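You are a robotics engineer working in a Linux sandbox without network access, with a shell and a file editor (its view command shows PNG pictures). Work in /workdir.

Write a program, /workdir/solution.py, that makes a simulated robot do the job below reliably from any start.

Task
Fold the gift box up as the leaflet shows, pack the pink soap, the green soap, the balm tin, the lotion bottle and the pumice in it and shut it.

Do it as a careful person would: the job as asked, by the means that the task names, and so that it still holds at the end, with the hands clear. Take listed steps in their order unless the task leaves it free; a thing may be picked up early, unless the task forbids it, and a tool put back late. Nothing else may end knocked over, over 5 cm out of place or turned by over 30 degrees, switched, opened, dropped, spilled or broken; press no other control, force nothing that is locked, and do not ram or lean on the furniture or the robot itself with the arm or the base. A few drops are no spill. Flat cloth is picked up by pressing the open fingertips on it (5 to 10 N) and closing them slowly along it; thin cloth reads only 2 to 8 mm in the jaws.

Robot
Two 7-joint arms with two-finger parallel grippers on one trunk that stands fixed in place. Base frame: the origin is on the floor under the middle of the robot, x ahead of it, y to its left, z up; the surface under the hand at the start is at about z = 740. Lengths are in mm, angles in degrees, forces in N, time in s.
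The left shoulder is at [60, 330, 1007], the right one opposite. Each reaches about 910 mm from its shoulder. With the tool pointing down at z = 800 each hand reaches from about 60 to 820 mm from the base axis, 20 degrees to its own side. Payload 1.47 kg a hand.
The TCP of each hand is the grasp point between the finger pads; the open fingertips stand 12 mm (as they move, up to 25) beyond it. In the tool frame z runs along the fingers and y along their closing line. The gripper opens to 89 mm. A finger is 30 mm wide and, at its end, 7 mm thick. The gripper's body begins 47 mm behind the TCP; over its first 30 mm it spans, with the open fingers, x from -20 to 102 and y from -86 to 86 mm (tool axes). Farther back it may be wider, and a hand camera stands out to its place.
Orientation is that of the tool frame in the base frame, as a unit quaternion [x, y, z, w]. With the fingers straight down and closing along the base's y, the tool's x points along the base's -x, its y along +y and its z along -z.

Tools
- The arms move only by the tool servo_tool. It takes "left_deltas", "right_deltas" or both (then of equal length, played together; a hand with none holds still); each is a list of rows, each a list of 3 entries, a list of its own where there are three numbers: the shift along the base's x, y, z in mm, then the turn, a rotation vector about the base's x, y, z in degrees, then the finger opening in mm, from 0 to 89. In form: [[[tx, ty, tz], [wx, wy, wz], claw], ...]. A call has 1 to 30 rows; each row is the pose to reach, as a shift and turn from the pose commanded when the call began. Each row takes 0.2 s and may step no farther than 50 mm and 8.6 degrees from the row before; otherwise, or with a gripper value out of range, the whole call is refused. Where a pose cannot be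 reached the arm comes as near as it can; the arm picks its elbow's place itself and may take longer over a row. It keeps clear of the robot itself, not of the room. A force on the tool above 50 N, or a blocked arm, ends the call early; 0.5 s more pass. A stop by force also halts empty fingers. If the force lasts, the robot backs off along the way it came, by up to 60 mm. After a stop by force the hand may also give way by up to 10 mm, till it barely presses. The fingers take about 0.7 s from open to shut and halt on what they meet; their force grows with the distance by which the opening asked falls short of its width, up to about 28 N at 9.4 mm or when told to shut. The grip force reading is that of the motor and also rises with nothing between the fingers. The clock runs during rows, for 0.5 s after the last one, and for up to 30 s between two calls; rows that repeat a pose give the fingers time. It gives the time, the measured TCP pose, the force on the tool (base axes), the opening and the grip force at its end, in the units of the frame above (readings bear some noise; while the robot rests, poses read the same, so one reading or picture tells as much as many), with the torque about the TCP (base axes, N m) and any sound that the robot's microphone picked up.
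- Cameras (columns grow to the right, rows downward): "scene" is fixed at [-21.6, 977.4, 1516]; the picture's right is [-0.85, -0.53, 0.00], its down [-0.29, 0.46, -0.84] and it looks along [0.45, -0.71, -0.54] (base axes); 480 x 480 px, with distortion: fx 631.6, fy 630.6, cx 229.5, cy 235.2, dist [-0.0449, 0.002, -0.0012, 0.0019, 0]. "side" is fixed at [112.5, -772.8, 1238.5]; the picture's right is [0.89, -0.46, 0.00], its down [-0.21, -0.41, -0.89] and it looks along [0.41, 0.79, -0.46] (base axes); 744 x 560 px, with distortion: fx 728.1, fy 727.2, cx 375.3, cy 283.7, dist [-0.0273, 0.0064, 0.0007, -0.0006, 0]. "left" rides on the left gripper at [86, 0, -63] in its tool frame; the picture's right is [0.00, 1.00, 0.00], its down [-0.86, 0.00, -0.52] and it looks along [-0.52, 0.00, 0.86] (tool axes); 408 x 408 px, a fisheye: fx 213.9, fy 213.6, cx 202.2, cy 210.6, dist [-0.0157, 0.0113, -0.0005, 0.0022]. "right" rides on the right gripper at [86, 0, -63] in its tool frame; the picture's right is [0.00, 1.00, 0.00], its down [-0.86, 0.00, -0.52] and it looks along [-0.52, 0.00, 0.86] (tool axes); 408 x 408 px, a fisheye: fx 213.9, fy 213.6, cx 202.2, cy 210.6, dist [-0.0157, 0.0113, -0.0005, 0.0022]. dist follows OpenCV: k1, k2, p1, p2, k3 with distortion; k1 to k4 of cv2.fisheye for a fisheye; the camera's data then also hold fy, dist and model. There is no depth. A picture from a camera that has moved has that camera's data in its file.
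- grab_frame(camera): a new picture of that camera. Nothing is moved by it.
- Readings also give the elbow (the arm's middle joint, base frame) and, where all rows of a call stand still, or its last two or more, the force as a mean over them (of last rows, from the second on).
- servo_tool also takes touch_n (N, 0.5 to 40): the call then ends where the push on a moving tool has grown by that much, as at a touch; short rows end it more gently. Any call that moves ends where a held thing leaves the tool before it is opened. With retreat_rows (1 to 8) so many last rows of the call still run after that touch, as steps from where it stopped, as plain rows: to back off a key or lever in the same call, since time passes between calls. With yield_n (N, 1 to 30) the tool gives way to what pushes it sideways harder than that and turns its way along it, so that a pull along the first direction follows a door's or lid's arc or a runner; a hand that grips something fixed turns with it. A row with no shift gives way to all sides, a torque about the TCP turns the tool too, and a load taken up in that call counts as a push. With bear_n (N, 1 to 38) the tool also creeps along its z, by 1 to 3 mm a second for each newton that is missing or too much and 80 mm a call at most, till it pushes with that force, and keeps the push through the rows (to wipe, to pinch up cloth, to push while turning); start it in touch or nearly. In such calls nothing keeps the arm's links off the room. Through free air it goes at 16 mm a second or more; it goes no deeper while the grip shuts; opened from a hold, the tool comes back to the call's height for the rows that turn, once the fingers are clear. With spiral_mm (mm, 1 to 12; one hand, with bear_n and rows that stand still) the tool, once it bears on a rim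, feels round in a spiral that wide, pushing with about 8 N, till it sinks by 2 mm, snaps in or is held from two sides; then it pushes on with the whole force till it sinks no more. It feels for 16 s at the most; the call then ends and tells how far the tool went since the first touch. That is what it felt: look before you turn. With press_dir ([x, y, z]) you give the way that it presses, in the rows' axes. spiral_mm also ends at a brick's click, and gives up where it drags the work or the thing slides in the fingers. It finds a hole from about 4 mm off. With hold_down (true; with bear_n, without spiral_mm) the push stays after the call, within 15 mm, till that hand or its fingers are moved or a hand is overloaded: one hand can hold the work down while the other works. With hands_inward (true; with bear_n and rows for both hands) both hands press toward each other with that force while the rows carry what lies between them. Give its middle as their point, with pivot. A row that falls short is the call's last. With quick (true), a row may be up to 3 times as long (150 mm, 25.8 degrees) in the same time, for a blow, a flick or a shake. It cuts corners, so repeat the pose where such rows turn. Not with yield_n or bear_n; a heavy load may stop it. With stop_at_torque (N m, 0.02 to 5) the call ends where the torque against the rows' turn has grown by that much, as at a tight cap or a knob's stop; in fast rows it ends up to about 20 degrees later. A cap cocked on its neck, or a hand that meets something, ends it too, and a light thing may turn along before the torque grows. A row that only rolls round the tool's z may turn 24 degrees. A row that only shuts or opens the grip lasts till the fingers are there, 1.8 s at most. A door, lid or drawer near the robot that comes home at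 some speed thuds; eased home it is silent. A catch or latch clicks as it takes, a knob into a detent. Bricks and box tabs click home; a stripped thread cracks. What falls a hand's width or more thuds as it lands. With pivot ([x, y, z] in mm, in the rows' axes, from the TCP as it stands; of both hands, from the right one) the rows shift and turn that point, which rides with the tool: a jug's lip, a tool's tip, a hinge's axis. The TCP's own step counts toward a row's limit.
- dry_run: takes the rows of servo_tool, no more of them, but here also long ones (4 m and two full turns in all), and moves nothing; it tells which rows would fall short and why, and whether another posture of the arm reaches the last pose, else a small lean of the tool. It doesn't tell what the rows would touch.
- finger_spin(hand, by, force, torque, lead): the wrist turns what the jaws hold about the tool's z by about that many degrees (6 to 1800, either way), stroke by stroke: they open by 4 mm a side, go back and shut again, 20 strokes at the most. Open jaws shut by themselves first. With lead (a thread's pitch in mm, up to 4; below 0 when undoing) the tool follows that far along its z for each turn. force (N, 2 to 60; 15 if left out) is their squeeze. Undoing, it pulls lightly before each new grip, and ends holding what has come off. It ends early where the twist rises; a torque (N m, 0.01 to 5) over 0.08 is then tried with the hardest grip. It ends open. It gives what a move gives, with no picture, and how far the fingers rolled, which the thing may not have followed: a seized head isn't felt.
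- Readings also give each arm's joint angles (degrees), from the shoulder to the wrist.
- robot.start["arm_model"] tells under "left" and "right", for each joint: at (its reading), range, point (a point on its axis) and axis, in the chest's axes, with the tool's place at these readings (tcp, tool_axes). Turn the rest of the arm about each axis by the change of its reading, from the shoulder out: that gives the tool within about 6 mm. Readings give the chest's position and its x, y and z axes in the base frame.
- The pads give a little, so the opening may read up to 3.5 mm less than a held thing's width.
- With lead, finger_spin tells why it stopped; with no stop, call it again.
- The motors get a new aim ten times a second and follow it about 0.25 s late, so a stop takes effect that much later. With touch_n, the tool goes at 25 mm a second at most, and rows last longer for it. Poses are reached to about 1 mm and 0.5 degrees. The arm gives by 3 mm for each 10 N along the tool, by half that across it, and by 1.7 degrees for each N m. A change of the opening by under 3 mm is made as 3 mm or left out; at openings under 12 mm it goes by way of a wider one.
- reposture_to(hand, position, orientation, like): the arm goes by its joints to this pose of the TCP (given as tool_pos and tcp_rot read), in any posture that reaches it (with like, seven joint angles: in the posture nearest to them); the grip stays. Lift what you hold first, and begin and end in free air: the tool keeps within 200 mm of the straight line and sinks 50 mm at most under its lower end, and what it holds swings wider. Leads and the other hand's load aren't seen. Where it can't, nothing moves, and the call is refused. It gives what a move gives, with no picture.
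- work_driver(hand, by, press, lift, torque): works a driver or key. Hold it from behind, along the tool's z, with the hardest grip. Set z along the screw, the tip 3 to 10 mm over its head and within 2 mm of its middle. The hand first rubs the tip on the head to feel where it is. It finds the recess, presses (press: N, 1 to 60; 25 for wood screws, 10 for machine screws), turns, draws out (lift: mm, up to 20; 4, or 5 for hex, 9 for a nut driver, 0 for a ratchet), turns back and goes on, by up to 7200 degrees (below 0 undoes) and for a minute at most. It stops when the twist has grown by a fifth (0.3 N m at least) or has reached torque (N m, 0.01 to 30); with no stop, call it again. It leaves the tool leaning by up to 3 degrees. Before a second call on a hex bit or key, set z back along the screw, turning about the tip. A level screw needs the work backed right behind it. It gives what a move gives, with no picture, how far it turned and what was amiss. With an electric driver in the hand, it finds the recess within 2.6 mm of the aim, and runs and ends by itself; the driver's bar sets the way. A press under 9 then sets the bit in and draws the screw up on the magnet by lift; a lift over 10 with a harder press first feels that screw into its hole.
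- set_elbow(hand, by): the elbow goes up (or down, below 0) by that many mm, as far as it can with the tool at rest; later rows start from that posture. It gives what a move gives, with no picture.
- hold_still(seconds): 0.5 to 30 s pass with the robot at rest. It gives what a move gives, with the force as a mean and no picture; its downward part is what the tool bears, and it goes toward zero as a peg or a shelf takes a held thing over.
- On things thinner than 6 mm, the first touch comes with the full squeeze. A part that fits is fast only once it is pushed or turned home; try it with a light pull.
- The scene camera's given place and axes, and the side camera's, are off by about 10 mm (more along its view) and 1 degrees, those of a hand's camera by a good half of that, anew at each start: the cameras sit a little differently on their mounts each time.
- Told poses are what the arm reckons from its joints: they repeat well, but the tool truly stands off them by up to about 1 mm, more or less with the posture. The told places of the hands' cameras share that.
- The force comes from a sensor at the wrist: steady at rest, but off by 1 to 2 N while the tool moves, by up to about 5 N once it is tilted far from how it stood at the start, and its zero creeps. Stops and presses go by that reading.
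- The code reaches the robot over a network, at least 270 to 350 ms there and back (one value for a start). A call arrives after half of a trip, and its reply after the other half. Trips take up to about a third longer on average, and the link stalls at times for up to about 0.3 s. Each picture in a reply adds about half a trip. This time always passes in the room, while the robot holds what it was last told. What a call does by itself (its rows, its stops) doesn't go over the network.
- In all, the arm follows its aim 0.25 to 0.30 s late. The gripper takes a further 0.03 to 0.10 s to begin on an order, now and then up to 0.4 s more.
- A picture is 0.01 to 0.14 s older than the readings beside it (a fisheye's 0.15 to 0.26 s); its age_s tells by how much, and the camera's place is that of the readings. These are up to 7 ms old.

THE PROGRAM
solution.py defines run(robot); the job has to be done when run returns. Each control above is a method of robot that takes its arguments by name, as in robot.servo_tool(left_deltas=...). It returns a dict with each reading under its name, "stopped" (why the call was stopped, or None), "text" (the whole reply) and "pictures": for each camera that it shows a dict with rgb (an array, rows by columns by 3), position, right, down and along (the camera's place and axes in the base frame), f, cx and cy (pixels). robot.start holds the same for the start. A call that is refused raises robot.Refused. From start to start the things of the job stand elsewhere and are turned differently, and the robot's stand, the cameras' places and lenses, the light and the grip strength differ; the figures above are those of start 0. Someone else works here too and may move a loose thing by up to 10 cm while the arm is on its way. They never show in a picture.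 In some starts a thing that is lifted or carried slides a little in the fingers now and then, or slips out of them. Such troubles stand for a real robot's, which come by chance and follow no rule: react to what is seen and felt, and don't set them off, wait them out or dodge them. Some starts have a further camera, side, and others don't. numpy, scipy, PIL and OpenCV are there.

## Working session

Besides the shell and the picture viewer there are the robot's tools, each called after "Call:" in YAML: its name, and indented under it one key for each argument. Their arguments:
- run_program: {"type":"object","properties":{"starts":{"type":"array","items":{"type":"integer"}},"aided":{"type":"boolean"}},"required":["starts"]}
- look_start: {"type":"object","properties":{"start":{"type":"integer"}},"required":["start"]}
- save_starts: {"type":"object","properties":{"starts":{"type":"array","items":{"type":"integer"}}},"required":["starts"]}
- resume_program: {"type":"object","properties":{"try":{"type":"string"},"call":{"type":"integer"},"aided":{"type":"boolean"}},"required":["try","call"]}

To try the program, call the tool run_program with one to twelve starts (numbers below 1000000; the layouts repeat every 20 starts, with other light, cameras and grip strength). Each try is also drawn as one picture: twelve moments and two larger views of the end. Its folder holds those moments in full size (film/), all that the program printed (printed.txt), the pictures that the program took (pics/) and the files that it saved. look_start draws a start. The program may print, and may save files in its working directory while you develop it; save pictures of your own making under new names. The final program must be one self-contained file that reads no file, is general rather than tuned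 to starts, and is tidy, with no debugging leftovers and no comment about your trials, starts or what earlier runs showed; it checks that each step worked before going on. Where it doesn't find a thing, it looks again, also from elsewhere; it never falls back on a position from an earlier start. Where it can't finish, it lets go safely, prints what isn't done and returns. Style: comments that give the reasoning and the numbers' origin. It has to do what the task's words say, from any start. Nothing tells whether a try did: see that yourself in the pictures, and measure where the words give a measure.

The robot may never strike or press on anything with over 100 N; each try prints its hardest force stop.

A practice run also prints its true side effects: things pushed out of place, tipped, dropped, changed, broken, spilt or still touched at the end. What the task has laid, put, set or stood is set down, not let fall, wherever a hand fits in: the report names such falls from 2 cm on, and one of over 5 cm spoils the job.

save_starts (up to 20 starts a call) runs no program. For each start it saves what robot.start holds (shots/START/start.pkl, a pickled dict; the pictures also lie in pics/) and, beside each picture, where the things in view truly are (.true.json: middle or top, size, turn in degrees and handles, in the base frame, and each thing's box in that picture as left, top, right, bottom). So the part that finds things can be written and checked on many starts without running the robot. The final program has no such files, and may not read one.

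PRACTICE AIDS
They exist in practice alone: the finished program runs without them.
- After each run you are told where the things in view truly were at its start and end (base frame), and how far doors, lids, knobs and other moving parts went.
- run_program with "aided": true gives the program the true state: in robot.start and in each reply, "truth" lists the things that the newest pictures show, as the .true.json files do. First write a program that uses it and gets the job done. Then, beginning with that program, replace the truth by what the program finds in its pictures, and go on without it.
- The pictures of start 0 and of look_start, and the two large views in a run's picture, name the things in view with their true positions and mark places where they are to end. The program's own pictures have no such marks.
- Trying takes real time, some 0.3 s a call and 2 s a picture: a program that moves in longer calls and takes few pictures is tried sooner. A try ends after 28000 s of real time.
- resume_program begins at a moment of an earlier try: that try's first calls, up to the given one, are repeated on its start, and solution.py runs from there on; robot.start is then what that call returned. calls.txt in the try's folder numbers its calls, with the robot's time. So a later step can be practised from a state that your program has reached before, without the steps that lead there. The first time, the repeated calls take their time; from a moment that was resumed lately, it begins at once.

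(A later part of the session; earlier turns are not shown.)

```bash
cd /workdir; cat src/20_vision.py src/25_room.py
```

```text
# ---------------------------------------------------------------- seeing the box

LENS_CIRCLE = 232      # px; the fisheye's picture is black from about 240 px off its middle
BODY_ROW = 335         # px; from here down the gripper's own body fills the picture


def sample(image, uv):
    uv = uv.astype(np.float32)
    flat = uv.reshape(-1, uv.shape[-2], 2)
    found = cv2.remap(image, flat[..., 0], flat[..., 1], cv2.INTER_LINEAR)
    return found.reshape(uv.shape[:-1] + image.shape[2:])


def woody(tones):
    """Wood or card.  All else on the table is at least 0.11 less yellow than wood, or far greener."""
    return tones[..., 1] + 0.7 * np.minimum(tones[..., 0], 0) > -0.14


class View:
    """A picture from a hand's camera."""

    def __init__(self, hand, picture, mount):
        self.hand = hand
        self.rgb = np.asarray(picture["rgb"], np.float32)
        self.told = (np.array(picture["position"], float), Rotation.from_matrix(
            np.array([picture[k] for k in ("right", "down", "along")], float).T).as_matrix())
        self.focal = np.array([picture["f"], picture["fy"]])
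        self.middle = np.array([picture["cx"], picture["cy"]])
        self.lens = picture["dist"]
        self.mount_at(mount)
        # Green minus blue, over the brightness, is blind to shadows: about 0.27 on the card, 0.1 on wood.
        bright = self.rgb.sum(axis=2)
        self.yellow = (self.rgb[..., 1] - self.rgb[..., 2]) / (bright + 20)
        rows, columns = np.indices(bright.shape)
        self.inside = (np.hypot(columns - self.middle[0], rows - self.middle[1]) < LENS_CIRCLE) & (rows < BODY_ROW)
        # Black things (the fingers, above all) hide what is behind them and tint the pixels next to them.
        black = (bright < 150) & (cv2.blur(self.yellow, (3, 3)) < 0.18)
        black = cv2.morphologyEx(black.astype(np.uint8), cv2.MORPH_OPEN, np.ones((3, 3)))
        self.clear = (self.inside & (cv2.dilate(black, np.ones((5, 5))) == 0)).astype(np.float32)

    def mount_at(self, mount):
        """mount: the camera's shift and turn against its told pose, and by how many px edges bleed."""
        position, axes = self.told
        self.position, self.axes, self.bleed = position + axes @ mount[:3], axes @ turn(mount[3:6]), mount[6]

    def project(self, points):
        seen = (points - self.position) @ self.axes
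        radius = np.hypot(seen[..., 0], seen[..., 1]) + 1e-9
        angle = np.arctan2(radius, seen[..., 2])
        angle = angle * np.polyval([*self.lens[3::-1], 1], angle ** 2)
        return seen[..., :2] * (angle / radius)[..., None] * self.focal + self.middle

    def silhouette(self, box, scale=2):
        uv = self.project(box.place())
        mask = np.zeros((scale * self.rgb.shape[0], scale * self.rgb.shape[1]), np.uint8)
        for number in range(len(PANELS)):
            corners = np.round((scale * (uv[RIM_PANEL == number] + 0.5) - 0.5) * 16).astype(np.int32)
            cv2.fillPoly(mask, [corners], 255, shift=4)
        return cv2.resize(mask, self.rgb.shape[1::-1], interpolation=cv2.INTER_AREA).astype(np.float32) / 255

    def card_level(self):
        """The yellowness half way between the table's and the card's, which the colour cast shifts."""
        values = cv2.blur(self.yellow, (3, 3))[self.clear > 0]
        level = 0.19
        for _ in range(3):
            card, wood = values[values > level], values[(values <= level) & (values > 0.04)]
            if min(len(card), len(wood)) > 300:
                level = (np.median(card) + np.median(wood)) / 2
        return level

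    def tones(self):
        """Redness, yellowness and brightness as logarithms against the table's wood: free of cast and exposure."""
        red, green, blue = np.log(cv2.blur(self.rgb, (3, 3)) + 5).transpose(2, 0, 1)
        tones = np.dstack([red - green, green - blue, green])
        wood = (self.clear > 0) & (self.yellow > 0.055) & (self.yellow < self.card_level())
        return tones - np.median(tones[wood], axis=0) if wood.sum() > 300 else tones - np.float32([0.15, 0.28, 5.16])


class Plan:
    """A square grid of points on a level plane; rows run along x, columns along y."""

    def __init__(self, centre, reach, step, height=0.0):
        self.step = step
        span = np.arange(-round(reach / step), round(reach / step) + 1) * step
        x, y = np.meshgrid(centre[0] + span, centre[1] + span, indexing="ij")
        self.points = np.stack([x, y, np.full_like(x, TABLE + height)], axis=-1)

    def of(self, view, image):
        return sample(image, view.project(self.points))


def search_box(view, box, reach, yaw_range):
    """The pose near `box` at which its silhouette covers the most card and the least table."""
    step, size = 5.0, 340.0       # the blank reaches 320 mm from the middle of its floor
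    card = np.where(cv2.blur(view.yellow, (3, 3)) > view.card_level(), 1, -1).astype(np.float32) * view.clear
    seen = Plan(box.centre, size + reach, step).of(view, card)
    # A view from straight above the box's middle would lose the parallax of the raised panels.
    shape = Plan(box.centre, size, step).of(view, view.silhouette(box))
    if max(abs(angle) for angle in box.folds.values()) < 5:
        shape = np.zeros_like(shape)
        cells = (box.place()[:, 1::-1] - box.centre[1::-1] + size) / step
        for number in range(len(PANELS)):
            cv2.fillPoly(shape, [np.round(cells[RIM_PANEL == number] * 16).astype(np.int32)], 1, shift=4)
    best = (-np.inf, box)
    for angle in np.arange(-yaw_range, yaw_range + 1, 3.0):
        spin = cv2.getRotationMatrix2D((size / step, size / step), angle, 1)
        score = cv2.matchTemplate(seen, cv2.warpAffine(shape, spin, shape.shape), cv2.TM_CCORR)
        row, column = np.unravel_index(score.argmax(), score.shape)
        if score.max() > best[0]:
            shift = (np.array([row, column]) - (len(score) - 1) / 2) * step
            best = (score.max(), box.moved(*(box.centre[:2] + shift), wrap(box.yaw + angle)))
    return best[1]


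def find_edges(view, box, width):
    """Pair the rim samples that lie on the box's silhouette with the card's edge within `width` px.

    Returns their panels, their places on the flat blank, the edge points and the outward normals in the
    picture, and the panels of all the samples at which an edge should have shown.
    """
    axes, _ = box.frames()
    axes = axes[RIM_PANEL]
    points = box.place()
    uv = view.project(points)
    along = view.project(points + np.einsum("nij,nj->ni", axes, np.cross(UP, RIM_OUT))) - uv
    normal = along[:, ::-1] * [1, -1] / (np.linalg.norm(along, axis=1)[:, None] + 1e-9)
    outward = view.project(points + np.einsum("nij,nj->ni", axes, RIM_OUT)) - uv
    normal *= np.where((normal * outward).sum(axis=1) < 0, -1, 1)[:, None]
    # Of the card's two faces, the one whose rim sticks out farther makes the silhouette.
    face = view.project(points + axes[:, :, 2] * CARD / 2) - uv
    side = np.where((normal * face).sum(axis=1) < 0, -1, 1)[:, None]
    flat, uv = RIM_POINT + side * UP * CARD / 2, uv + side * face

    offsets = np.arange(-width - 3, width + 3.01, 0.5)
    line = uv[:, None] + offsets[:, None] * normal[:, None]
    drawn = sample(view.silhouette(box), line)
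    due = (RIM_STRAIGHT & (drawn[:, (offsets > 1.4) & (offsets < 5)].max(axis=1) < 0.3)
           & (drawn[:, (offsets < -2) & (offsets > -5)].min(axis=1) > 0.7)
           & (sample(view.clear, line)[:, abs(offsets) < 5].min(axis=1) > 0.99))
    profile = sample(view.yellow, line)
    # Means over 1.5 to 3 px to either side of each candidate place, clear of the lens's blur.
    windows = np.lib.stride_tricks.sliding_window_view(profile, 13, axis=1)
    inner, outer = windows[..., :4].mean(axis=2), windows[..., -4:].mean(axis=2)
    drop = windows[..., :6].mean(axis=2) - windows[..., 7:].mean(axis=2)
    level = view.card_level()
    drop = np.where((inner > level) & (outer < level), drop - 0.002 * abs(offsets[6:-6]), 0)
    rows, best = np.arange(len(uv)), drop.argmax(axis=1)
    inner, outer = inner[rows, best], outer[rows, best]
    share = (windows[rows, best, 3:10] - outer[:, None]) / np.maximum(inner - outer, 1e-3)[:, None]
    offset = offsets[6:-6][best] + 0.5 * (np.clip(share, 0, 1).sum(axis=1) - 3.5)
    found = due & (drop[rows, best] > 0.06)
    return (RIM_PANEL[found], flat[found], (uv + offset[:, None] * normal)[found], normal[found]), RIM_PANEL[due]


def edge_errors(view, box, edges):
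    panel, flat, uv, normal = edges
    return ((view.project(box.place(panel, flat)) - uv) * normal).sum(axis=1) + view.bleed


def fit_box(views, box, loose=None, mount=None, widths=(9, 5, 3, 3)):
    """Fit the box's pose to the outline in the views.

    `loose` names creases to fit as well, each with how far it may be from its angle in `box`.  With
    `mount`, the views are of one camera, whose mount is fitted too and changed in place.
    """
    loose = loose or {}
    count = 3 + len(loose)
    values = np.array([*box.centre[:2], box.yaw, *(box.folds[name] for name in loose)])
    spread = np.array([100, 100, 30, *loose.values()], float)
    prior = values.copy()
    if mount is not None:       # the task gives about 6 mm and 0.6 degrees for all three axes together
        values, prior = np.append(values, mount), np.append(prior, np.zeros(7))
        spread = np.append(spread, [4, 4, 4, 0.33, 0.33, 0.33, 0.5])

    def apply(values):
        if mount is not None:
            mount[:] = values[count:]
            for view in views:
                view.mount_at(mount)
        return box.moved(*values[:3]).folded(dict(zip(loose, values[3:count])))

    def errors(values, pairs, scale):
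        trial = apply(values)
        off = np.concatenate([edge_errors(view, trial, edges) for view, edges in zip(views, pairs)])
        # Cauchy's loss, as some edges belong to something else.  All edges of a view share the arm's
        # error of pose, so each counts far less than its own sharpness would allow.
        off = 0.2 * np.sign(off) * scale * np.sqrt(np.log1p((off / scale) ** 2))
        return np.concatenate([off, (values - prior) / spread])

    for width in widths:
        pairs = [find_edges(view, apply(values), width)[0] for view in views]
        values = least_squares(errors, values, args=(pairs, width / 4), x_scale=spread, max_nfev=8).x
    return apply(values)


def agreement(views, box, panels=PANELS):
    """How many rim samples of these panels lie on the card's edge, and how many of them are in view."""
    numbers = [list(PANELS).index(name) for name in panels]
    hits = due = 0
    for view in views:
        edges, expected = find_edges(view, box, 3)
        hits += np.isin(edges[0][abs(edge_errors(view, box, edges)) < 1.5], numbers).sum()
        due += np.isin(expected, numbers).sum()
    return hits, due


def likeliest(views, box, outcomes):
    """Of the ways in which the box may be folded, the one that covers the most card and the least table."""
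    cards = []
    for view in views:
        card = cv2.blur(view.yellow, (3, 3)) > view.card_level()
        cards.append(np.where(card, 1, -1) * view.clear * (card | woody(view.tones())))

    def score(folds):
        # A panel that stands within the others' silhouette tells nothing: then it is taken to be as expected.
        doubt = 1.5 * sum(abs(angle - box.folds[name]) for name, angle in folds.items())
        return sum((view.silhouette(box.folded(folds)) * card).sum() for view, card in zip(views, cards)) - doubt

    return box.folded(max(outcomes, key=score))


# ---------------------------------------------------------------- seeing the table and the things

def disc(cells):
    return cv2.getStructuringElement(cv2.MORPH_ELLIPSE, (cells, cells))


class Room:
    """What is around the box: the table's front edge, the low board with the things, the tall leaflet."""

    def __init__(self, views, box):
        self.plan = plan = Plan((480, 100), 620, 3.0)
        x, y = plan.points[:, 0, 0], plan.points[0, :, 1]
        seen = wood = white = 0
        steps = []
        for view in views:
            tones, clear = plan.of(view, view.tones()), plan.of(view, view.clear) > 0.99
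            seen = seen + clear
            wood = wood + (clear & woody(tones))
            white = white + (clear & ~woody(tones) & (tones[..., 2] > -0.1))
            # The robot stands square to the table, so its edge is a step of colour all along one row.  The
            # floor may be wood too; steps are therefore weighed against those that the grain makes.
            step = np.roll(tones, 1, axis=0) - np.roll(tones, -1, axis=0)
            grain = step[clear & woody(tones) & (tones[..., 1] < 0.15) & (x > box.centre[0] - 60)[:, None]]
            grain = grain[np.linalg.norm(grain, axis=1) < 0.2]
            if len(grain) > 500:
                step = np.linalg.norm(step @ np.linalg.cholesky(np.linalg.inv(np.cov(grain.T))), axis=2)
                usable = (plan.of(view, view.inside.astype(np.float32)) > 0.99) & (abs(y - box.centre[1]) < 350)
                usable &= (usable.sum(axis=1) > 100)[:, None]
                steps.append(np.ma.median(np.ma.masked_array(step, ~usable), axis=1))
        steps = np.ma.median(np.ma.array(steps), axis=0).filled(np.inf)
        grain = np.percentile(steps[(x > box.centre[0] - 60) & (x < box.centre[0] + 200)], 90)
        self.edge = x[(x < box.centre[0] - 60) & (steps > 1.7 * grain)].max(initial=150)

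        free = ((2 * wood >= seen) & (seen > 0)).astype(np.uint8)
        free[x < self.edge + 10] = 1                      # the blank may hang over the edge
        free = cv2.morphologyEx(free, cv2.MORPH_CLOSE, disc(3))
        free = cv2.morphologyEx(free, cv2.MORPH_OPEN, disc(9))
        sheet = cv2.morphologyEx((2 * white > seen).astype(np.uint8), cv2.MORPH_CLOSE, disc(5))
        sheet[x < box.centre[0] + 150] = 0
        _, labels, stats, _ = cv2.connectedComponentsWithStats(sheet)
        large = stats[labels, cv2.CC_STAT_AREA] * plan.step ** 2 > 6000     # more than any of the things
        tall = np.maximum.accumulate(sheet * large, axis=0).astype(np.uint8)
        self.low, self.tall = self.distances(free * (1 - tall)), self.distances(1 - tall)

    def distances(self, free):
        """How far each cell is from what is not free; below 0 inside of that."""
        inner, outer = (cv2.distanceTransform(mask, cv2.DIST_L2, 5) for mask in (1 - free, free))
        return np.minimum(outer - inner, 200) * self.plan.step

    def look_up(self, field, points):
        cells = np.round((points[..., :2] - self.plan.points[0, 0, :2]) / self.plan.step).astype(int)
        cells = np.clip(cells, 0, len(field) - 1)
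        return field[cells[..., 0], cells[..., 1]]

    def clearance(self, points):
        """From the things on their board, which reach 30 mm up, and the leaflet, which leans back by 28 degrees."""
        height = points[..., 2] - TABLE
        low = np.hypot(np.maximum(self.look_up(self.low, points), 0), np.maximum(height - 30, 0))
        return np.minimum(low, self.look_up(self.tall, points) * cosd(28) + height * sind(28))


# Each thing's top as it shows in rectified pictures: length, width, the share of that rectangle that it
# fills, its brightness, and how much darker it is just beyond its darker end, where the lotion has its cap.
LOOKS = {"pink soap": (58, 40, 0.92, 0.11, 0.8), "green soap": (58, 40, 0.92, 0.15, 0.8),
         "balm tin": (45, 44, 0.79, 0.12, 0.85), "lotion bottle": (62, 37, 0.90, 0.28, 1.2),
         "pumice": (61, 38, 0.82, 0.06, 0.62)}
LOOK_WEIGHTS = np.array([1, 1, 60, 15, 10])
THING_HEIGHT, BOARD_HEIGHT = 20.0, 9.0
Thing = namedtuple("Thing", "name misfit place yaw")


def find_things(view, centre, reach, base=BOARD_HEIGHT):
    """The things within `reach` of `centre` that lie `base` above the table, the surest first."""
    plan = Plan(centre, reach + 50, 1.0, base + THING_HEIGHT - 2)
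    tones = plan.of(view, view.tones())
    ground = woody(tones) | (tones[..., 2] < -1.0) | (plan.of(view, view.inside.astype(np.float32)) < 0.5)
    # The tops are at least 0.35 brighter than the board beside them, even in shadow.  Wood and card are
    # given the board's brightness, so that a thing which has come to lie on them stands out as well.
    bright = np.where(ground, np.float32(-0.5), np.maximum(tones[..., 2], -0.75))
    raised = (cv2.morphologyEx(bright, cv2.MORPH_TOPHAT, np.ones((55, 55))) > 0.25) & ~ground
    pink = (tones[..., 0] > -0.06) & (tones[..., 1] < -0.17)
    green = tones[..., 1] - tones[..., 0] > 0.02
    smooth = cv2.blur(tones[..., 2], (7, 7))
    found = []
    for names, mask in ((["pink soap"], pink), (["green soap"], green),
                        (["lotion bottle", "balm tin", "pumice"], ~pink & ~green)):
        mask = cv2.morphologyEx((mask & raised).astype(np.uint8), cv2.MORPH_OPEN, disc(3))
        outlines = cv2.findContours(mask, cv2.RETR_EXTERNAL, cv2.CHAIN_APPROX_NONE)[0]
        cv2.drawContours(mask, outlines, -1, 1, cv2.FILLED)           # fills the lettering
        mask = cv2.morphologyEx(mask, cv2.MORPH_OPEN, disc(13))       # clears the board's pale rim
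        for outline in cv2.findContours(mask, cv2.RETR_EXTERNAL, cv2.CHAIN_APPROX_NONE)[0]:
            (column, row), (across, along), angle = cv2.minAreaRect(outline)
            length, width = max(along, across) + 1, min(along, across) + 1
            yaw = -angle if along > across else 90 - angle
            within = cv2.drawContours(np.zeros_like(mask), [outline], -1, 1, cv2.FILLED) > 0
            top = np.percentile(tones[within, 2], 80)
            beyond = np.array([-9, -6, -3, 3, 6, 9])
            ends = [column, row] + (beyond + np.sign(beyond) * length / 2)[:, None] * heading(yaw)[1::-1]
            looks = np.array([length, width, within.sum() / (length * width), top, top - sample(smooth, ends).min()])
            misfit, name = min((np.linalg.norm((looks - LOOKS[name]) * LOOK_WEIGHTS), name) for name in names)
            place = plan.points[0, 0] + [row, column, 0]
            if misfit < 25 and np.linalg.norm(place[:2] - centre[:2]) < reach:
                found.append(Thing(name, misfit, place, yaw))
    return sorted(found, key=lambda thing: thing.misfit)
```

```bash
cd /workdir; cat src/30_arms.py
```

```text
# ---------------------------------------------------------------- moving the arms

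SHOULDER = {"left": np.array([60.0, 330.0, 1007.0]), "right": np.array([60.0, -330.0, 1007.0])}
# From the arm model: the two long links, and how far the wrist joint sits behind and beside the TCP.
UPPER_ARM, FOREARM, WRIST_BEHIND, WRIST_BESIDE = 297.7, 351.2, 247.0, 76.0
HALF_FINGER = 15.0
# Balls (x, y, z in the tool frame, and radius) that cover the gripper's body and its camera.
BODY_BALLS = [(0, s * y, z, r) for s in (-1, 1) for y, z, r in ((32, -72, 30), (26, -110, 36), (15, -145, 42))] + [
    (0, 0, -180, 42), (0, 0, -215, 42), (-45, 0, -115, 28), (94, 0, -77, 27), (60, 0, -100, 10)]

Pose = namedtuple("Pose", "tcp axes width")


def tip_length(width):
    """How far the fingertips stand beyond the TCP; they swing on an arc as they open."""
    return np.interp(width, [0, 30, 45, 60, 75, 89], [23.6, 24.3, 23.8, 22.4, 19.3, 14.4])


def tip_pose(tip, axes, width=0.0):
    return Pose(tip - axes[:, 2] * tip_length(width), axes, width)


def shifted(pose, by):
    return pose._replace(tcp=pose.tcp + by)


def lifted(pose, height):
    """The pose with its fingertips at least `height` above the table."""
    return shifted(pose, UP * max(0.0, TABLE + height - pose.tcp[2] - pose.axes[2, 2] * tip_length(pose.width)))


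class Arm:
    """How an arm stands at a pose, with its elbow where it was read or else up."""

    def __init__(self, hand, pose, elbow=None):
        shoulder, along = SHOULDER[hand], pose.axes[:, 2]
        wrist = neck = pose.tcp - WRIST_BEHIND * along
        for _ in range(2):
            span = np.linalg.norm(wrist - shoulder)
            out = (wrist - shoulder) / span
            bend = np.clip((UPPER_ARM ** 2 + span ** 2 - FOREARM ** 2) / (2 * UPPER_ARM * span), -1, 1)
            self.elbow = elbow if elbow is not None else shoulder + UPPER_ARM * (
                out * bend + unit(UP - out * out[2]) * math.sqrt(1 - bend ** 2))
            ahead = unit(neck - self.elbow - along * ((neck - self.elbow) @ along))
            wrist = neck - WRIST_BESIDE * ahead
        span = np.linalg.norm(wrist - shoulder)
        # Reach to spare, short of a straight elbow and of one folded so far that the wrist meets the shoulder.
        self.spare = min(UPPER_ARM + FOREARM - 12 - span, span - 148)
        # The last joint is at zero when the camera points away from the elbow.
        self.roll = math.degrees(math.atan2(ahead @ pose.axes[:, 1], ahead @ pose.axes[:, 0]))
        self.azimuth = azimuth(wrist - shoulder)

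        half = pose.width / 2
        gripper = np.array([(0, s * y, z, r) for s in (-1, 1) for y, z, r in (
            (half + 3, 12, 16), (half + 5, -15, 17), (32 + 0.76 * half, -45, 20))] + BODY_BALLS, float)
        gripper[:, :3] = pose.tcp + gripper[:, :3] @ pose.axes.T
        across = np.cross(along, ahead)
        self.balls = np.vstack([gripper, [[*(wrist + k * across), 52] for k in (-45, 0, 45)],
                                [[*(wrist + (self.elbow - wrist) * k / 5), 58] for k in range(1, 6)]])

    def gap(self, other):
        apart = np.linalg.norm(self.balls[:, None, :3] - other.balls[:, :3], axis=2)
        return (apart - self.balls[:, None, 3] - other.balls[:, 3]).min()

    def clearance(self, room):
        return (room.clearance(self.balls[:, :3]) - self.balls[:, 3]).min()


class Rig:
    """The two arms: keeps the pose that each was last told, and cuts ways into rows."""

    def __init__(self, robot):
        self.robot, self.reading = robot, robot.start
        self.aim = {hand: self.measured(hand, min(89.0, robot.start[hand + "_width"])) for hand in HANDS}
        self.room = self.holder = None
        self.heard = ""

    def read(self, hand, name):
        return np.array(self.reading[f"{hand}_{name}"], float)

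    def measured(self, hand, width):
        return Pose(self.read(hand, "tool_pos"), Rotation.from_quat(self.read(hand, "tcp_rot")).as_matrix(), width)

    def take_over(self, hand):
        """After a stop, a press or a shortfall, rows count from the measured pose."""
        self.aim[hand] = self.measured(hand, self.aim[hand].width)

    def tip(self, hand):
        pose = self.measured(hand, self.aim[hand].width)
        return pose.tcp + pose.axes[:, 2] * tip_length(pose.width)

    def force(self, hand):
        return self.read(hand, "contact_force")

    def arm(self, hand):
        return Arm(hand, self.aim[hand], self.read(hand, "elbow"))

    def rows(self, hand, way, step=40, angle=8):
        """Poses through `way`, turning the camera round the side on which the last joint stays in range."""
        rows, start = [], self.aim[hand]
        roll = -SIGN[hand] * self.read(hand, "joint angles")[6]
        for goal in way:
            (camera, lean), (goal_camera, goal_lean) = split_axes(start.axes), split_axes(goal.axes)
            spin = wrap(goal_camera - camera)
            roll += spin - wrap(Arm(hand, goal).azimuth - Arm(hand, start).azimuth)
            if abs(roll) > 180 and abs(spin) > 20:
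                spin, roll = spin - math.copysign(360, roll), wrap(roll)
            count = math.ceil(max(1, np.linalg.norm(goal.tcp - start.tcp) / step,
                                  math.hypot(spin, 1.1 * np.linalg.norm(goal_lean - lean)) / angle))
            rows += [Pose(start.tcp + (goal.tcp - start.tcp) * share,
                          turn(lean + (goal_lean - lean) * share) @ tool_axes(camera + spin * share), goal.width)
                     for share in np.arange(1, count + 1) / count]
            start = goal
        return rows

    def play(self, ways, step=40, angle=8, **options):
        """Move one hand or both through their ways.  Returns whether a touch ended the move."""
        rows = {hand: self.rows(hand, way, step, angle) for hand, way in ways.items()}
        length = max(map(len, rows.values()))
        rows = {hand: poses + poses[-1:] * (length - len(poses)) for hand, poses in rows.items()}
        size = 20                                    # so many rows never add up to a half turn
        for first in range(0, length, size):
            self.reading = self.robot.servo_tool(**options, **{
                hand + "_deltas": [[(pose.tcp - self.aim[hand].tcp).tolist(),
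                                    turn_vector(pose.axes @ self.aim[hand].axes.T).tolist(), float(pose.width)]
                                   for pose in poses[first:first + size]] for hand, poses in rows.items()})
            text, stopped = self.reading["text"], self.reading["stopped"]
            self.heard += " ".join(line for line in text.splitlines() if line.startswith("heard"))
            short = "out of reach" in text
            for hand, poses in rows.items():
                self.aim[hand] = poses[first:first + size][-1]
                if stopped or short or "bear_n" in options:
                    self.take_over(hand)
            if stopped and "touch_n" in options:
                return True
            if stopped or short:
                raise Upset(stopped or "a pose was out of reach")
        return False

    def go(self, hand, *way, **options):
        return self.play({hand: way}, **options)

    def shift(self, hand, by, **options):
        return self.go(hand, shifted(self.aim[hand], by), **options)

    def grip(self, hand, width):
        self.go(hand, self.aim[hand]._replace(width=width))

    def bear(self, hand, force, direction, rows=8, **options):
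        self.go(hand, *[self.aim[hand]] * rows, bear_n=force, press_dir=direction.tolist(), **options)

    def wait(self, seconds):
        self.reading = self.robot.hold_still(seconds=seconds)

    def rise(self, hand, height):
        """Straight up, which also ends a hold; the robot then counts rows from where it has come to."""
        self.take_over(hand)
        self.go(hand, shifted(self.aim[hand], UP * 8), lifted(shifted(self.aim[hand], UP * 8), height))
        self.take_over(hand)
        if self.holder == hand:
            self.holder = None

    def spare_along(self, hand, way):
        """The least room, in mm, that the arm has on this way: from the other arm, the things and its limits."""
        other, spare = self.arm(OTHER[hand]), []
        for pose in self.rows(hand, way):
            arm = Arm(hand, pose)
            spare += [arm.gap(other), arm.spare + 20] + ([arm.clearance(self.room) + 15] if self.room else [])
        return min(spare)

    def parking(self, hand):
        """Out on the hand's own side, where the other arm never comes."""
        return tip_pose(np.array([380, -SIGN[hand] * 520, TABLE + 230]), tool_axes(-SIGN[hand] * 90))

    def travel(self, hand, goal, height):
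        """Up, across with the fingertips at `height` or above, and down to `goal`; round the other arm."""
        first, last = lifted(self.aim[hand], height), lifted(goal, height)
        aside = lifted(self.parking(hand), height)._replace(width=first.width)
        detours = [[], [first._replace(axes=last.axes)], [last._replace(axes=first.axes)],
                   [aside._replace(axes=first.axes), aside._replace(axes=last.axes)]]
        best = (-np.inf, None)
        for detour in detours:
            way = [first, *detour, last] + self.descent(last, goal)
            best = max(best, (self.spare_along(hand, way), way), key=lambda pair: pair[0])
            if best[0] > 15:
                break
            if self.holder is None and self.make_way(OTHER[hand], height):
                return self.travel(hand, goal, height)
        if best[0] < -5:
            raise Upset(f"there is no clear way for the {hand} hand")
        self.go(hand, *best[1])

    @staticmethod
    def descent(start, goal):
        """The last rows are short, so that the arm does not swing past the goal."""
        return [shifted(goal, UP * above) for above in (42, 20, 7, 0) if goal.tcp[2] + above < start.tcp[2] - 1]

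    def approach(self, hand, goal):
        """Across at the present height and down to a goal that is near."""
        above = shifted(goal, UP * max(0, self.aim[hand].tcp[2] - goal.tcp[2]))
        self.go(hand, above, *self.descent(above, goal))

    def make_way(self, hand, height):
        """Take a free hand out to its parking place without turning it.  Returns whether it had to move."""
        pose, place = self.aim[hand], self.parking(hand).tcp
        if np.linalg.norm(pose.tcp[:2] - place[:2]) < 30:
            return False
        camera = split_axes(pose.axes)[0]
        roll = -SIGN[hand] * self.read(hand, "joint angles")[6]
        swing = wrap(azimuth(place - SHOULDER[hand]) - Arm(hand, pose).azimuth)
        camera += np.clip(roll - swing, -150, 150) - (roll - swing)
        self.go(hand, lifted(pose, height), lifted(Pose(place, tool_axes(camera), pose.width), height))
        return True

    def jump(self, hand, goal):
        """Go by the joints, through free air, into the posture with the elbow up that Arm reckons with."""
        arm, side = Arm(hand, goal), -SIGN[hand]
        like = [-side * arm.azimuth, 20, 0, 90, 0, 70, side * arm.roll]
        try:
            self.reading = self.robot.reposture_to(hand=hand, position=goal.tcp.tolist(), like=like,
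                                                   orientation=Rotation.from_matrix(goal.axes).as_quat().tolist())
            self.take_over(hand)
        except self.robot.Refused:
            self.go(hand, goal._replace(width=self.aim[hand].width))

    def straighten(self, hand):
        """The arm picks its elbow's place itself; where that has wandered off, bring it back up."""
        if np.linalg.norm(self.read(hand, "elbow") - Arm(hand, self.aim[hand]).elbow) > 110:
            self.make_way(hand, 230)
            self.jump(hand, self.parking(hand))
```

```bash
cd /workdir; cat src/40_steps.py
```

```text
# ---------------------------------------------------------------- the steps

HOVER = 115.0       # fingertips this high pass over the walls, and their camera takes in the whole box


class Stance(namedtuple("Stance", "hand x y z camera lean toward width", defaults=(0, 0, 0))):
    """A hand's pose in the box frame: its fingertips' place, its axes as in tool_axes, and its opening."""

    def at(self, box):
        axes = tool_axes(box.yaw + self.camera, self.lean, box.yaw + self.toward)
        return tip_pose(box.at(self.x, self.y, self.z), axes, self.width)


class Step:
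    """One fold, or another piece of the job.

    stances:  the poses that it needs room for; the hand looks from above the first
    folds:    the angles at which it leaves its creases
    outcomes: the states, good and bad, that the pictures afterwards have to tell apart
    least:    the angle from which on the crease of the step's name counts as folded
    """

    def __init__(self, name, hand, stances, folds, least):
        self.name, self.hand, self.stances, self.folds, self.least = name, hand, stances, folds, least
        self.outcomes = [{name: angle} for angle in range(0, 121, 8)]
        self.made = False

    def done(self, box):
        return self.made and box.folds[self.name] >= self.least


class Flap(Step):
    """Lift a panel by its cut edge, with the side of a fingertip, and fold it over to `final`."""

    def __init__(self, name, hand, crease, length, final, rest, least, push=12, dwell=0, lever=0.72):
        self.crease, self.out, self.length, self.lever = crease, PANELS[name][2], length, lever * length
        self.hand, self.final, self.push, self.dwell = hand, final, push, dwell
        stances = [self.finger(length + 7, 0), self.pressing(min(final, 140)), self.pressing(final)]
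        super().__init__(name, hand, stances, {name: rest}, least)

    def finger(self, out, z):
        """The finger with its inner face `out` from the crease."""
        return Stance(self.hand, *(self.crease + (out + HALF_FINGER) * heading(self.out)[:2]), z, self.out)

    def pressing(self, angle):
        """The finger with its lower edge on the outer face of the panel, when that stands at `angle`."""
        return self.finger(self.lever * cosd(angle) + CARD / 2 * sind(angle),
                           self.lever * sind(angle) + CARD / 2 * (1 - cosd(angle)))

    def raise_edge(self, rig, box):
        """Nothing fits under the card, so friction has to carry its edge: push on it and go along its arc."""
        hand, length, out, along = self.hand, self.length, box.toward(self.out), box.toward(self.out + 90)
        first = box.folds[self.name] if box.folds[self.name] > 12 else 0
        edge, z = length * cosd(first), length * sind(first) - 6
        rig.approach(hand, self.finger(length + 7, max(z, 9)).at(box))
        zero = rig.force(hand)
        if not first:
            rig.shift(hand, -13 * UP, touch_n=2.5, step=2.5)
            z = rig.tip(hand)[2] - TABLE - 0.4
            if abs(z) > 2.5:
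                raise Upset(f"the finger did not meet the table beside the {self.name}")
        rig.go(hand, self.finger(edge + 6, z).at(box), self.finger(edge - 4, z).at(box), step=2.5)
        for _ in range(4):
            force = rig.force(hand) - zero
            missing = self.push - force @ out + 0.5 * max(0, force[2])     # less the friction on the table
            if missing < 2:
                break
            rig.shift(hand, -out * min(4, missing / 2), step=2)
        start, angles = rig.aim[hand], [first] + [angle for angle in (4, 10, 18, 30, 45) if angle > first]
        for low, high in zip(angles, angles[1:]):
            rig.go(hand, *[shifted(start, out * (length * cosd(angle) - edge) + UP * length * (sind(angle) - sind(first)))
                           for angle in np.linspace(low, high, 4)[1:]])
            force = rig.force(hand) - zero
            if high < 45 and force @ out < self.push / 4:
                raise Upset(f"the edge of the {self.name} slipped off the finger")
            # Keep up the push, and give way sideways; the arm's stiffness is about 2.5 and 5 N/mm there.
            start = shifted(start, along * np.clip(force @ along / 5, -1, 1)
                            - out * np.clip((self.push - force @ out) / 2.5, -1.5, 2))

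    def work(self, job):
        rig, box = job.rig, job.box
        self.raise_edge(rig, box)
        arc = [self.pressing(angle).at(box) for angle in np.linspace(90, self.final, 1 + (self.final - 82) // 8)]
        rig.go(self.hand, *arc, step=7)
        if self.dwell:
            rig.wait(self.dwell)         # a crease that is held over sets farther
        rig.go(self.hand, *arc[::-1], self.finger(self.length + 7, self.lever).at(box), step=15)


class Ear(Step):
    """Sweep an ear of a raised side inward with a fingertip, round its upright crease."""

    def __init__(self, side, end, final, rest, least, dwell=0):
        self.hand, self.end, self.final, self.dwell = side, 1 if end == "back" else -1, final, dwell
        name = f"{side} {end} ear"
        super().__init__(name, side, [self.finger(0, 30), self.finger(80), self.finger(115), self.finger(final)],
                         {name: rest}, least)

    def finger(self, angle, gap=0):
        """On the ear's outer face 34 mm from its crease, and low, where a loose side gives least."""
        off = HALF_FINGER + gap
        x = SIDE_X - 34 * sind(angle) + off * cosd(angle)
        y = self.end * (EAR_Y + 34 * cosd(angle) + off * sind(angle)) + CARD / 2
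        return Stance(self.hand, SIGN[self.hand] * x, y, 14, 90 - 90 * SIGN[self.hand])

    def work(self, job):
        rig, box = job.rig, job.box
        first = np.clip(box.folds[self.name] - 35, 0, 45)
        rig.approach(self.hand, self.finger(first, 0 if first else 30).at(box))
        rig.go(self.hand, *[self.finger(angle).at(box) for angle in np.linspace(first, self.final, 14)], step=10)
        if self.dwell:
            rig.wait(self.dwell)
        rig.go(self.hand, *[self.finger(angle).at(box) for angle in np.linspace(self.final, 45, 9)], step=10)


class FrontWall(Flap):
    """Stand the front wall up, roll the inner wall over the ears and snap its tabs into the floor."""

    CREASED = {"wall top": 14, "inner wall": 66}
    SPRUNG = {"front wall": 52, "wall top": 31, "inner wall": 72}
    LOCKED = {"front wall": 89.5, "wall top": 79.5, "inner wall": 99.7, "left side": 89.3, "right side": 89.3,
              "left front ear": 89.6, "right front ear": 89.6}
    # The fingertip's way (Y, z): over the wall, down on the inner wall's edge, and after it into the corner.
    OVER = [(-91, 59), (-75, 64), (-55, 71), (-36, 62), (-22, 55)]
    DOWN = [(-25, 37), (-30, 29), (-37, 23), (-44, 18), (-50, 15), (-54, 11), (-58, 9)]

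    def __init__(self):
        # Pushed by its far edge, the strip would buckle at its two inner creases.  So these are folded
        # first, and the wall is then lifted by the bend that they make.
        self.inner = Flap("inner wall", "right", (0, TOP_Y), TOP_Y - INNER_EDGE, 135, 66, 40)
        super().__init__("front wall", "right", (0, -WALL_Y), -WALL_Y - INNER_Y + 0.4, 90, 89.5, 80, lever=0.62)
        self.ridge = Stance("left", -78, -70, 64, 90, 35, 180)
        self.stances = self.inner.stances + [self.rolling(-22, 55), self.ridge]
        self.folds = self.LOCKED
        flat = dict.fromkeys(self.SPRUNG, 0)
        self.outcomes = [{**flat, **folds} for folds in ({}, self.CREASED, self.SPRUNG, self.LOCKED)]

    @staticmethod
    def rolling(y, z):
        return Stance("right", 25, y, z, -90)       # off the middle, which leaves room for the other hand

    def work(self, job):
        rig, box = job.rig, job.box
        if box.folds["inner wall"] < self.inner.least:
            self.inner.work(job)
        rig.approach("right", self.finger(self.length + 35, 9).at(box))
        self.raise_edge(rig, box)
        rig.go("right", self.pressing(90).at(box), step=7)
        rig.go("right", *[self.rolling(*place).at(box) for place in self.OVER], step=5)
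        rig.go("right", *[self.rolling(*place).at(box) for place in self.DOWN], step=3)
        rig.bear("right", 10, -box.Y)
        # This finger now keeps the wall from springing back, and holds the box down in the other's stead.
        rig.bear("right", 20, -UP, rows=12, hold_down=True)
        rig.rise("left", 75)
        rig.holder = "right"
        rig.go("left", *[self.ridge._replace(**place).at(box) for place in (
            {"x": -85, "y": 40, "z": 85}, {"x": -85, "z": 85}, {})], step=25)
        rig.shift("left", -14 * UP, touch_n=3, step=3)
        rig.heard = ""
        for force in (12, 20, 30, 37):
            if rig.heard.count("click") < 2:
                rig.bear("left", force, -UP)
        rig.rise("left", 85)
        rig.rise("right", 0)
        rig.shift("right", 25 * box.Y + 10 * UP)
        if "click" not in rig.heard:
            raise Upset("the tabs did not click")


class BackWall(Step):
    """Take the lid by a wing and swing it up with the back wall.  That springs back to about 39 degrees."""

    def __init__(self):
        self.wide = Stance("right", WING_X + 8, 185, 16, 90, 8, 90, 70)
        super().__init__("back wall", "right", [self.wide, self.pinching(45), self.pinching(89)], {"back wall": 39}, 25)

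    def pinching(self, angle):
        y, z = self.wide.y - WALL_Y, self.wide.z - CARD / 2
        return Stance("right", WING_X, WALL_Y + y * cosd(angle) - z * sind(angle),
                      CARD / 2 + y * sind(angle) + z * cosd(angle), 90, self.wide.lean - angle, 90)

    def work(self, job):
        rig, box = job.rig, job.box
        rig.approach("right", self.wide.at(box))
        pinch = self.pinching(0).at(box)
        rig.go("right", *[pinch._replace(width=width) for width in (40, 20, 0)])
        rig.grip("right", 0)
        if not 1 < rig.read("right", "width") < 7:
            rig.grip("right", 70)
            raise Upset("the jaws missed the wing")
        rig.go("right", *[self.pinching(angle).at(box) for angle in np.linspace(0, 89, 20)], step=12)
        rig.wait(8)
        rig.go("right", *[self.pinching(angle).at(box) for angle in np.linspace(89, 45, 7)], step=12)
        free = shifted(rig.aim["right"], 8 * box.X)._replace(width=70)
        rig.go("right", free, free, free, free)
        rig.shift("right", -70 * free.axes[:, 2])


class Pack(Step):
    """Put a thing into its place in the box."""

    def __init__(self, name, width, x, y, camera):
        self.width, self.slot = width, Stance("right", x, y, CARD + 1, camera, width=width - 10)
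        super().__init__(name, "right", [self.slot], {}, 0)
        self.outcomes = []

    def done(self, box):
        return self.made

    def work(self, job):
        rig = job.rig
        thing, base = job.find(self.name)
        pose = job.grasp(thing, base, self.width + 24)
        rig.travel("right", lifted(pose, base + 45), job.height())
        # Someone may have moved it meanwhile.
        if not any(np.linalg.norm(seen.place - thing.place) < 9 and seen.name == self.name
                   for seen in find_things(job.look("right"), thing.place, 30, base)):
            raise Upset(f"the {self.name} is no longer where it was seen")
        if rig.go("right", pose, touch_n=5, step=5) and rig.tip("right")[2] > TABLE + base + 8:
            raise Upset(f"the fingers met something beside the {self.name}")
        rig.grip("right", self.slot.width)
        if abs(rig.read("right", "width") - self.width) > 4:
            rig.grip("right", pose.width)
            raise Upset(f"the jaws missed the {self.name}")
        job.carry(self.slot)
        rig.shift("right", -UP * 30, touch_n=3, step=3)
        rig.grip("right", self.width + 6)
        rig.rise("right", 70)
        if self.name not in job.look_inside():
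            raise Upset(f"the {self.name} is not to be seen in the box")


class Shut(Step):
    """Squeeze the wings in from both sides, lead the lid down by them, and press it home."""

    def __init__(self):
        ends = [self.squeezing(hand, *angles, x=x) for hand in HANDS[::-1]
                for angles, x in (((39, 0), 136), ((90, 0), 91), ((90, 62), 125))]
        super().__init__("lid", "right", ends + [self.pressing(91)], {
            "back wall": 90, "lid": 90, "left wing": 88, "right wing": 88}, 80)
        self.outcomes = [{"back wall": wall, "lid": lid} for wall in range(30, 91, 10) for lid in range(0, 91, 10)]

    @staticmethod
    def squeezing(hand, wall, lid, x, above=26.0, drift=0.0):
        """A fingertip's inner edge at `x`, on the wing 100 mm from the lid's crease and `above` its face."""
        height = LID_Y - WALL_Y
        y = WALL_Y + height * cosd(wall) + 100 * cosd(wall + lid) - above * sind(wall + lid) - drift
        z = CARD / 2 + height * sind(wall) + 100 * sind(wall + lid) + above * cosd(wall + lid)
        outward = 90 - 90 * SIGN[hand]
        # Leaning out by 8 degrees, only the tip touches, and the lid can turn about it.
        return Stance(hand, SIGN[hand] * (x + HALF_FINGER * cosd(8)), y, z - HALF_FINGER * sind(8), outward, 8, outward)

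    @staticmethod
    def pressing(lid):
        """A finger on top of the lid, 116 mm from its crease, with the back wall upright."""
        return Stance("left", -10, WALL_Y - 116 * sind(lid) + HALF_FINGER + CARD / 2 * cosd(lid),
                      50 + 116 * cosd(lid) + CARD / 2 * sind(lid), 90)

    def lead_down(self, job):
        rig, box = job.rig, job.box
        wall, lid = box.folds["back wall"], box.folds["lid"]

        def both(places):
            rig.play({hand: [self.squeezing(hand, *place).at(box) for place in places] for hand in HANDS}, step=9)

        for hand in HANDS[::-1]:
            rig.travel(hand, self.squeezing(hand, wall, lid, 136, 12).at(box), job.height())
        # In along the arc of the wings' edges, to 1 mm past upright.
        both([(wall, lid, WING_X + 39 * cosd(angle), 26 + 39 * (sind(angle) - 1)) for angle in (40, 50, 60, 70, 80, 88)]
             + [(wall, lid, WING_X - 1)])
        both([(angle, lid, WING_X - 1) for angle in np.linspace(wall, 90, 17)])
        # Drawing forward all the while keeps the back wall upright against the ears; the box slides along.
        both([(90, angle, WING_X - 1, 26, (angle - lid) / 3) for angle in np.linspace(lid, 62, 19)])
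        both([(90, 62, x, 26, (62 - lid) / 3) for x in (97, 125)])
        job.box = box.moved(*box.at(0, (lid - 62) / 3)[:2], box.yaw).folded({**self.folds, "lid": 60})

    def work(self, job):
        rig = job.rig
        if job.box.folds["lid"] < 50:
            self.lead_down(job)
            job.inspect([self])
            if job.box.folds["lid"] < 50 or job.box.folds["back wall"] < 78:
                raise Upset("the wings did not go in")
        box = job.box
        rig.travel("left", self.pressing(42).at(box), job.height())
        rig.go("left", *[self.pressing(angle).at(box) for angle in np.linspace(42, 91, 12)], touch_n=12, step=6)
        if rig.tip("left")[2] > TABLE + 54:
            raise Upset("the lid does not go home")


class Group(namedtuple("Group", "holder force steps")):
    """Steps that are done under one hold: the holding finger's stance and how hard it presses."""


def side_step(side, hand):
    # Folded to 130 degrees for 10 s, a side stays at 76.
    return Flap(side + " side", hand, (SIGN[side] * SIDE_X, 0), SIDE_LENGTH, 130, 76, 62, dwell=10)


def floor_hold(hand, side, y=0, swing=0):
    """On the floor and leaning away from the side that is worked on."""
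    away = 90 + 90 * SIGN[side] + swing
    return Stance(hand, -SIGN[side] * 30, y, CARD, away, 20, away)


def first_sides():
    """The flat blank cannot be slid, so one side has to be raised wherever it lies: all the ways to do that."""
    return [Group(floor_hold(OTHER[hand], side, y, swing), 28, [side_step(side, hand)])
            for swing in (0, 40, -40, 80, -80) for y in (0, 35, -35) for side in HANDS for hand in (side, OTHER[side])]


def later_groups(first):
    """The rest of the leaflet's steps, after the side named `first` is up."""
    second = OTHER[first]

    def ears(side):
        return [Ear(side, end, 155, 76, 55) for end in ("front", "back")]

    def wing(side):
        # A wing has to stay springy, as the lid is led by it: folded no farther than upright, it rests at 44.
        # The back ear is folded again now that the side stands firm, or the lid's wing would land on it.
        return [Flap(side + " wing", side, (SIGN[side] * WING_X, 205), WING_LENGTH - 1, 90, 44, 28, push=11),
                Ear(side, "back", 158, 91, 55, dwell=2)]

    # The flap has to rest past upright to find its way in behind the front wall.
    flap = Flap("flap", "left", (0, FLAP_Y), FLAP_LENGTH + 0.5, 172, 99, 80, push=13, dwell=5)
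    return [
        Group(floor_hold(first, second), 28, [side_step(second, second)] + ears(second)),
        Group(floor_hold(second, first), 24, ears(first)),
        Group(Stance("left", 0, 48, CARD, 118, 28, 118), 28, [FrontWall()]),
        Group(Stance("right", 40, 172, CARD, -40, 30, -22), 34, [flap] + wing("left")),
        Group(Stance("left", -20, 190, CARD, 180, 25, 180), 30, wing("right")),
        Group(floor_hold("left", "right", -10), 25, [BackWall()]),
        # Three in front and two behind, clear of where the wings and the flap will come down.
        Group(None, 0, [Pack("pink soap", 38, -54, -26, -90), Pack("green soap", 38, 54, -26, -90),
                        Pack("balm tin", 44, 46, 35, -90), Pack("lotion bottle", 32, -36, 33, 180),
                        Pack("pumice", 38, 0, -22, -90)]),
        Group(None, 0, [Shut()])]
```

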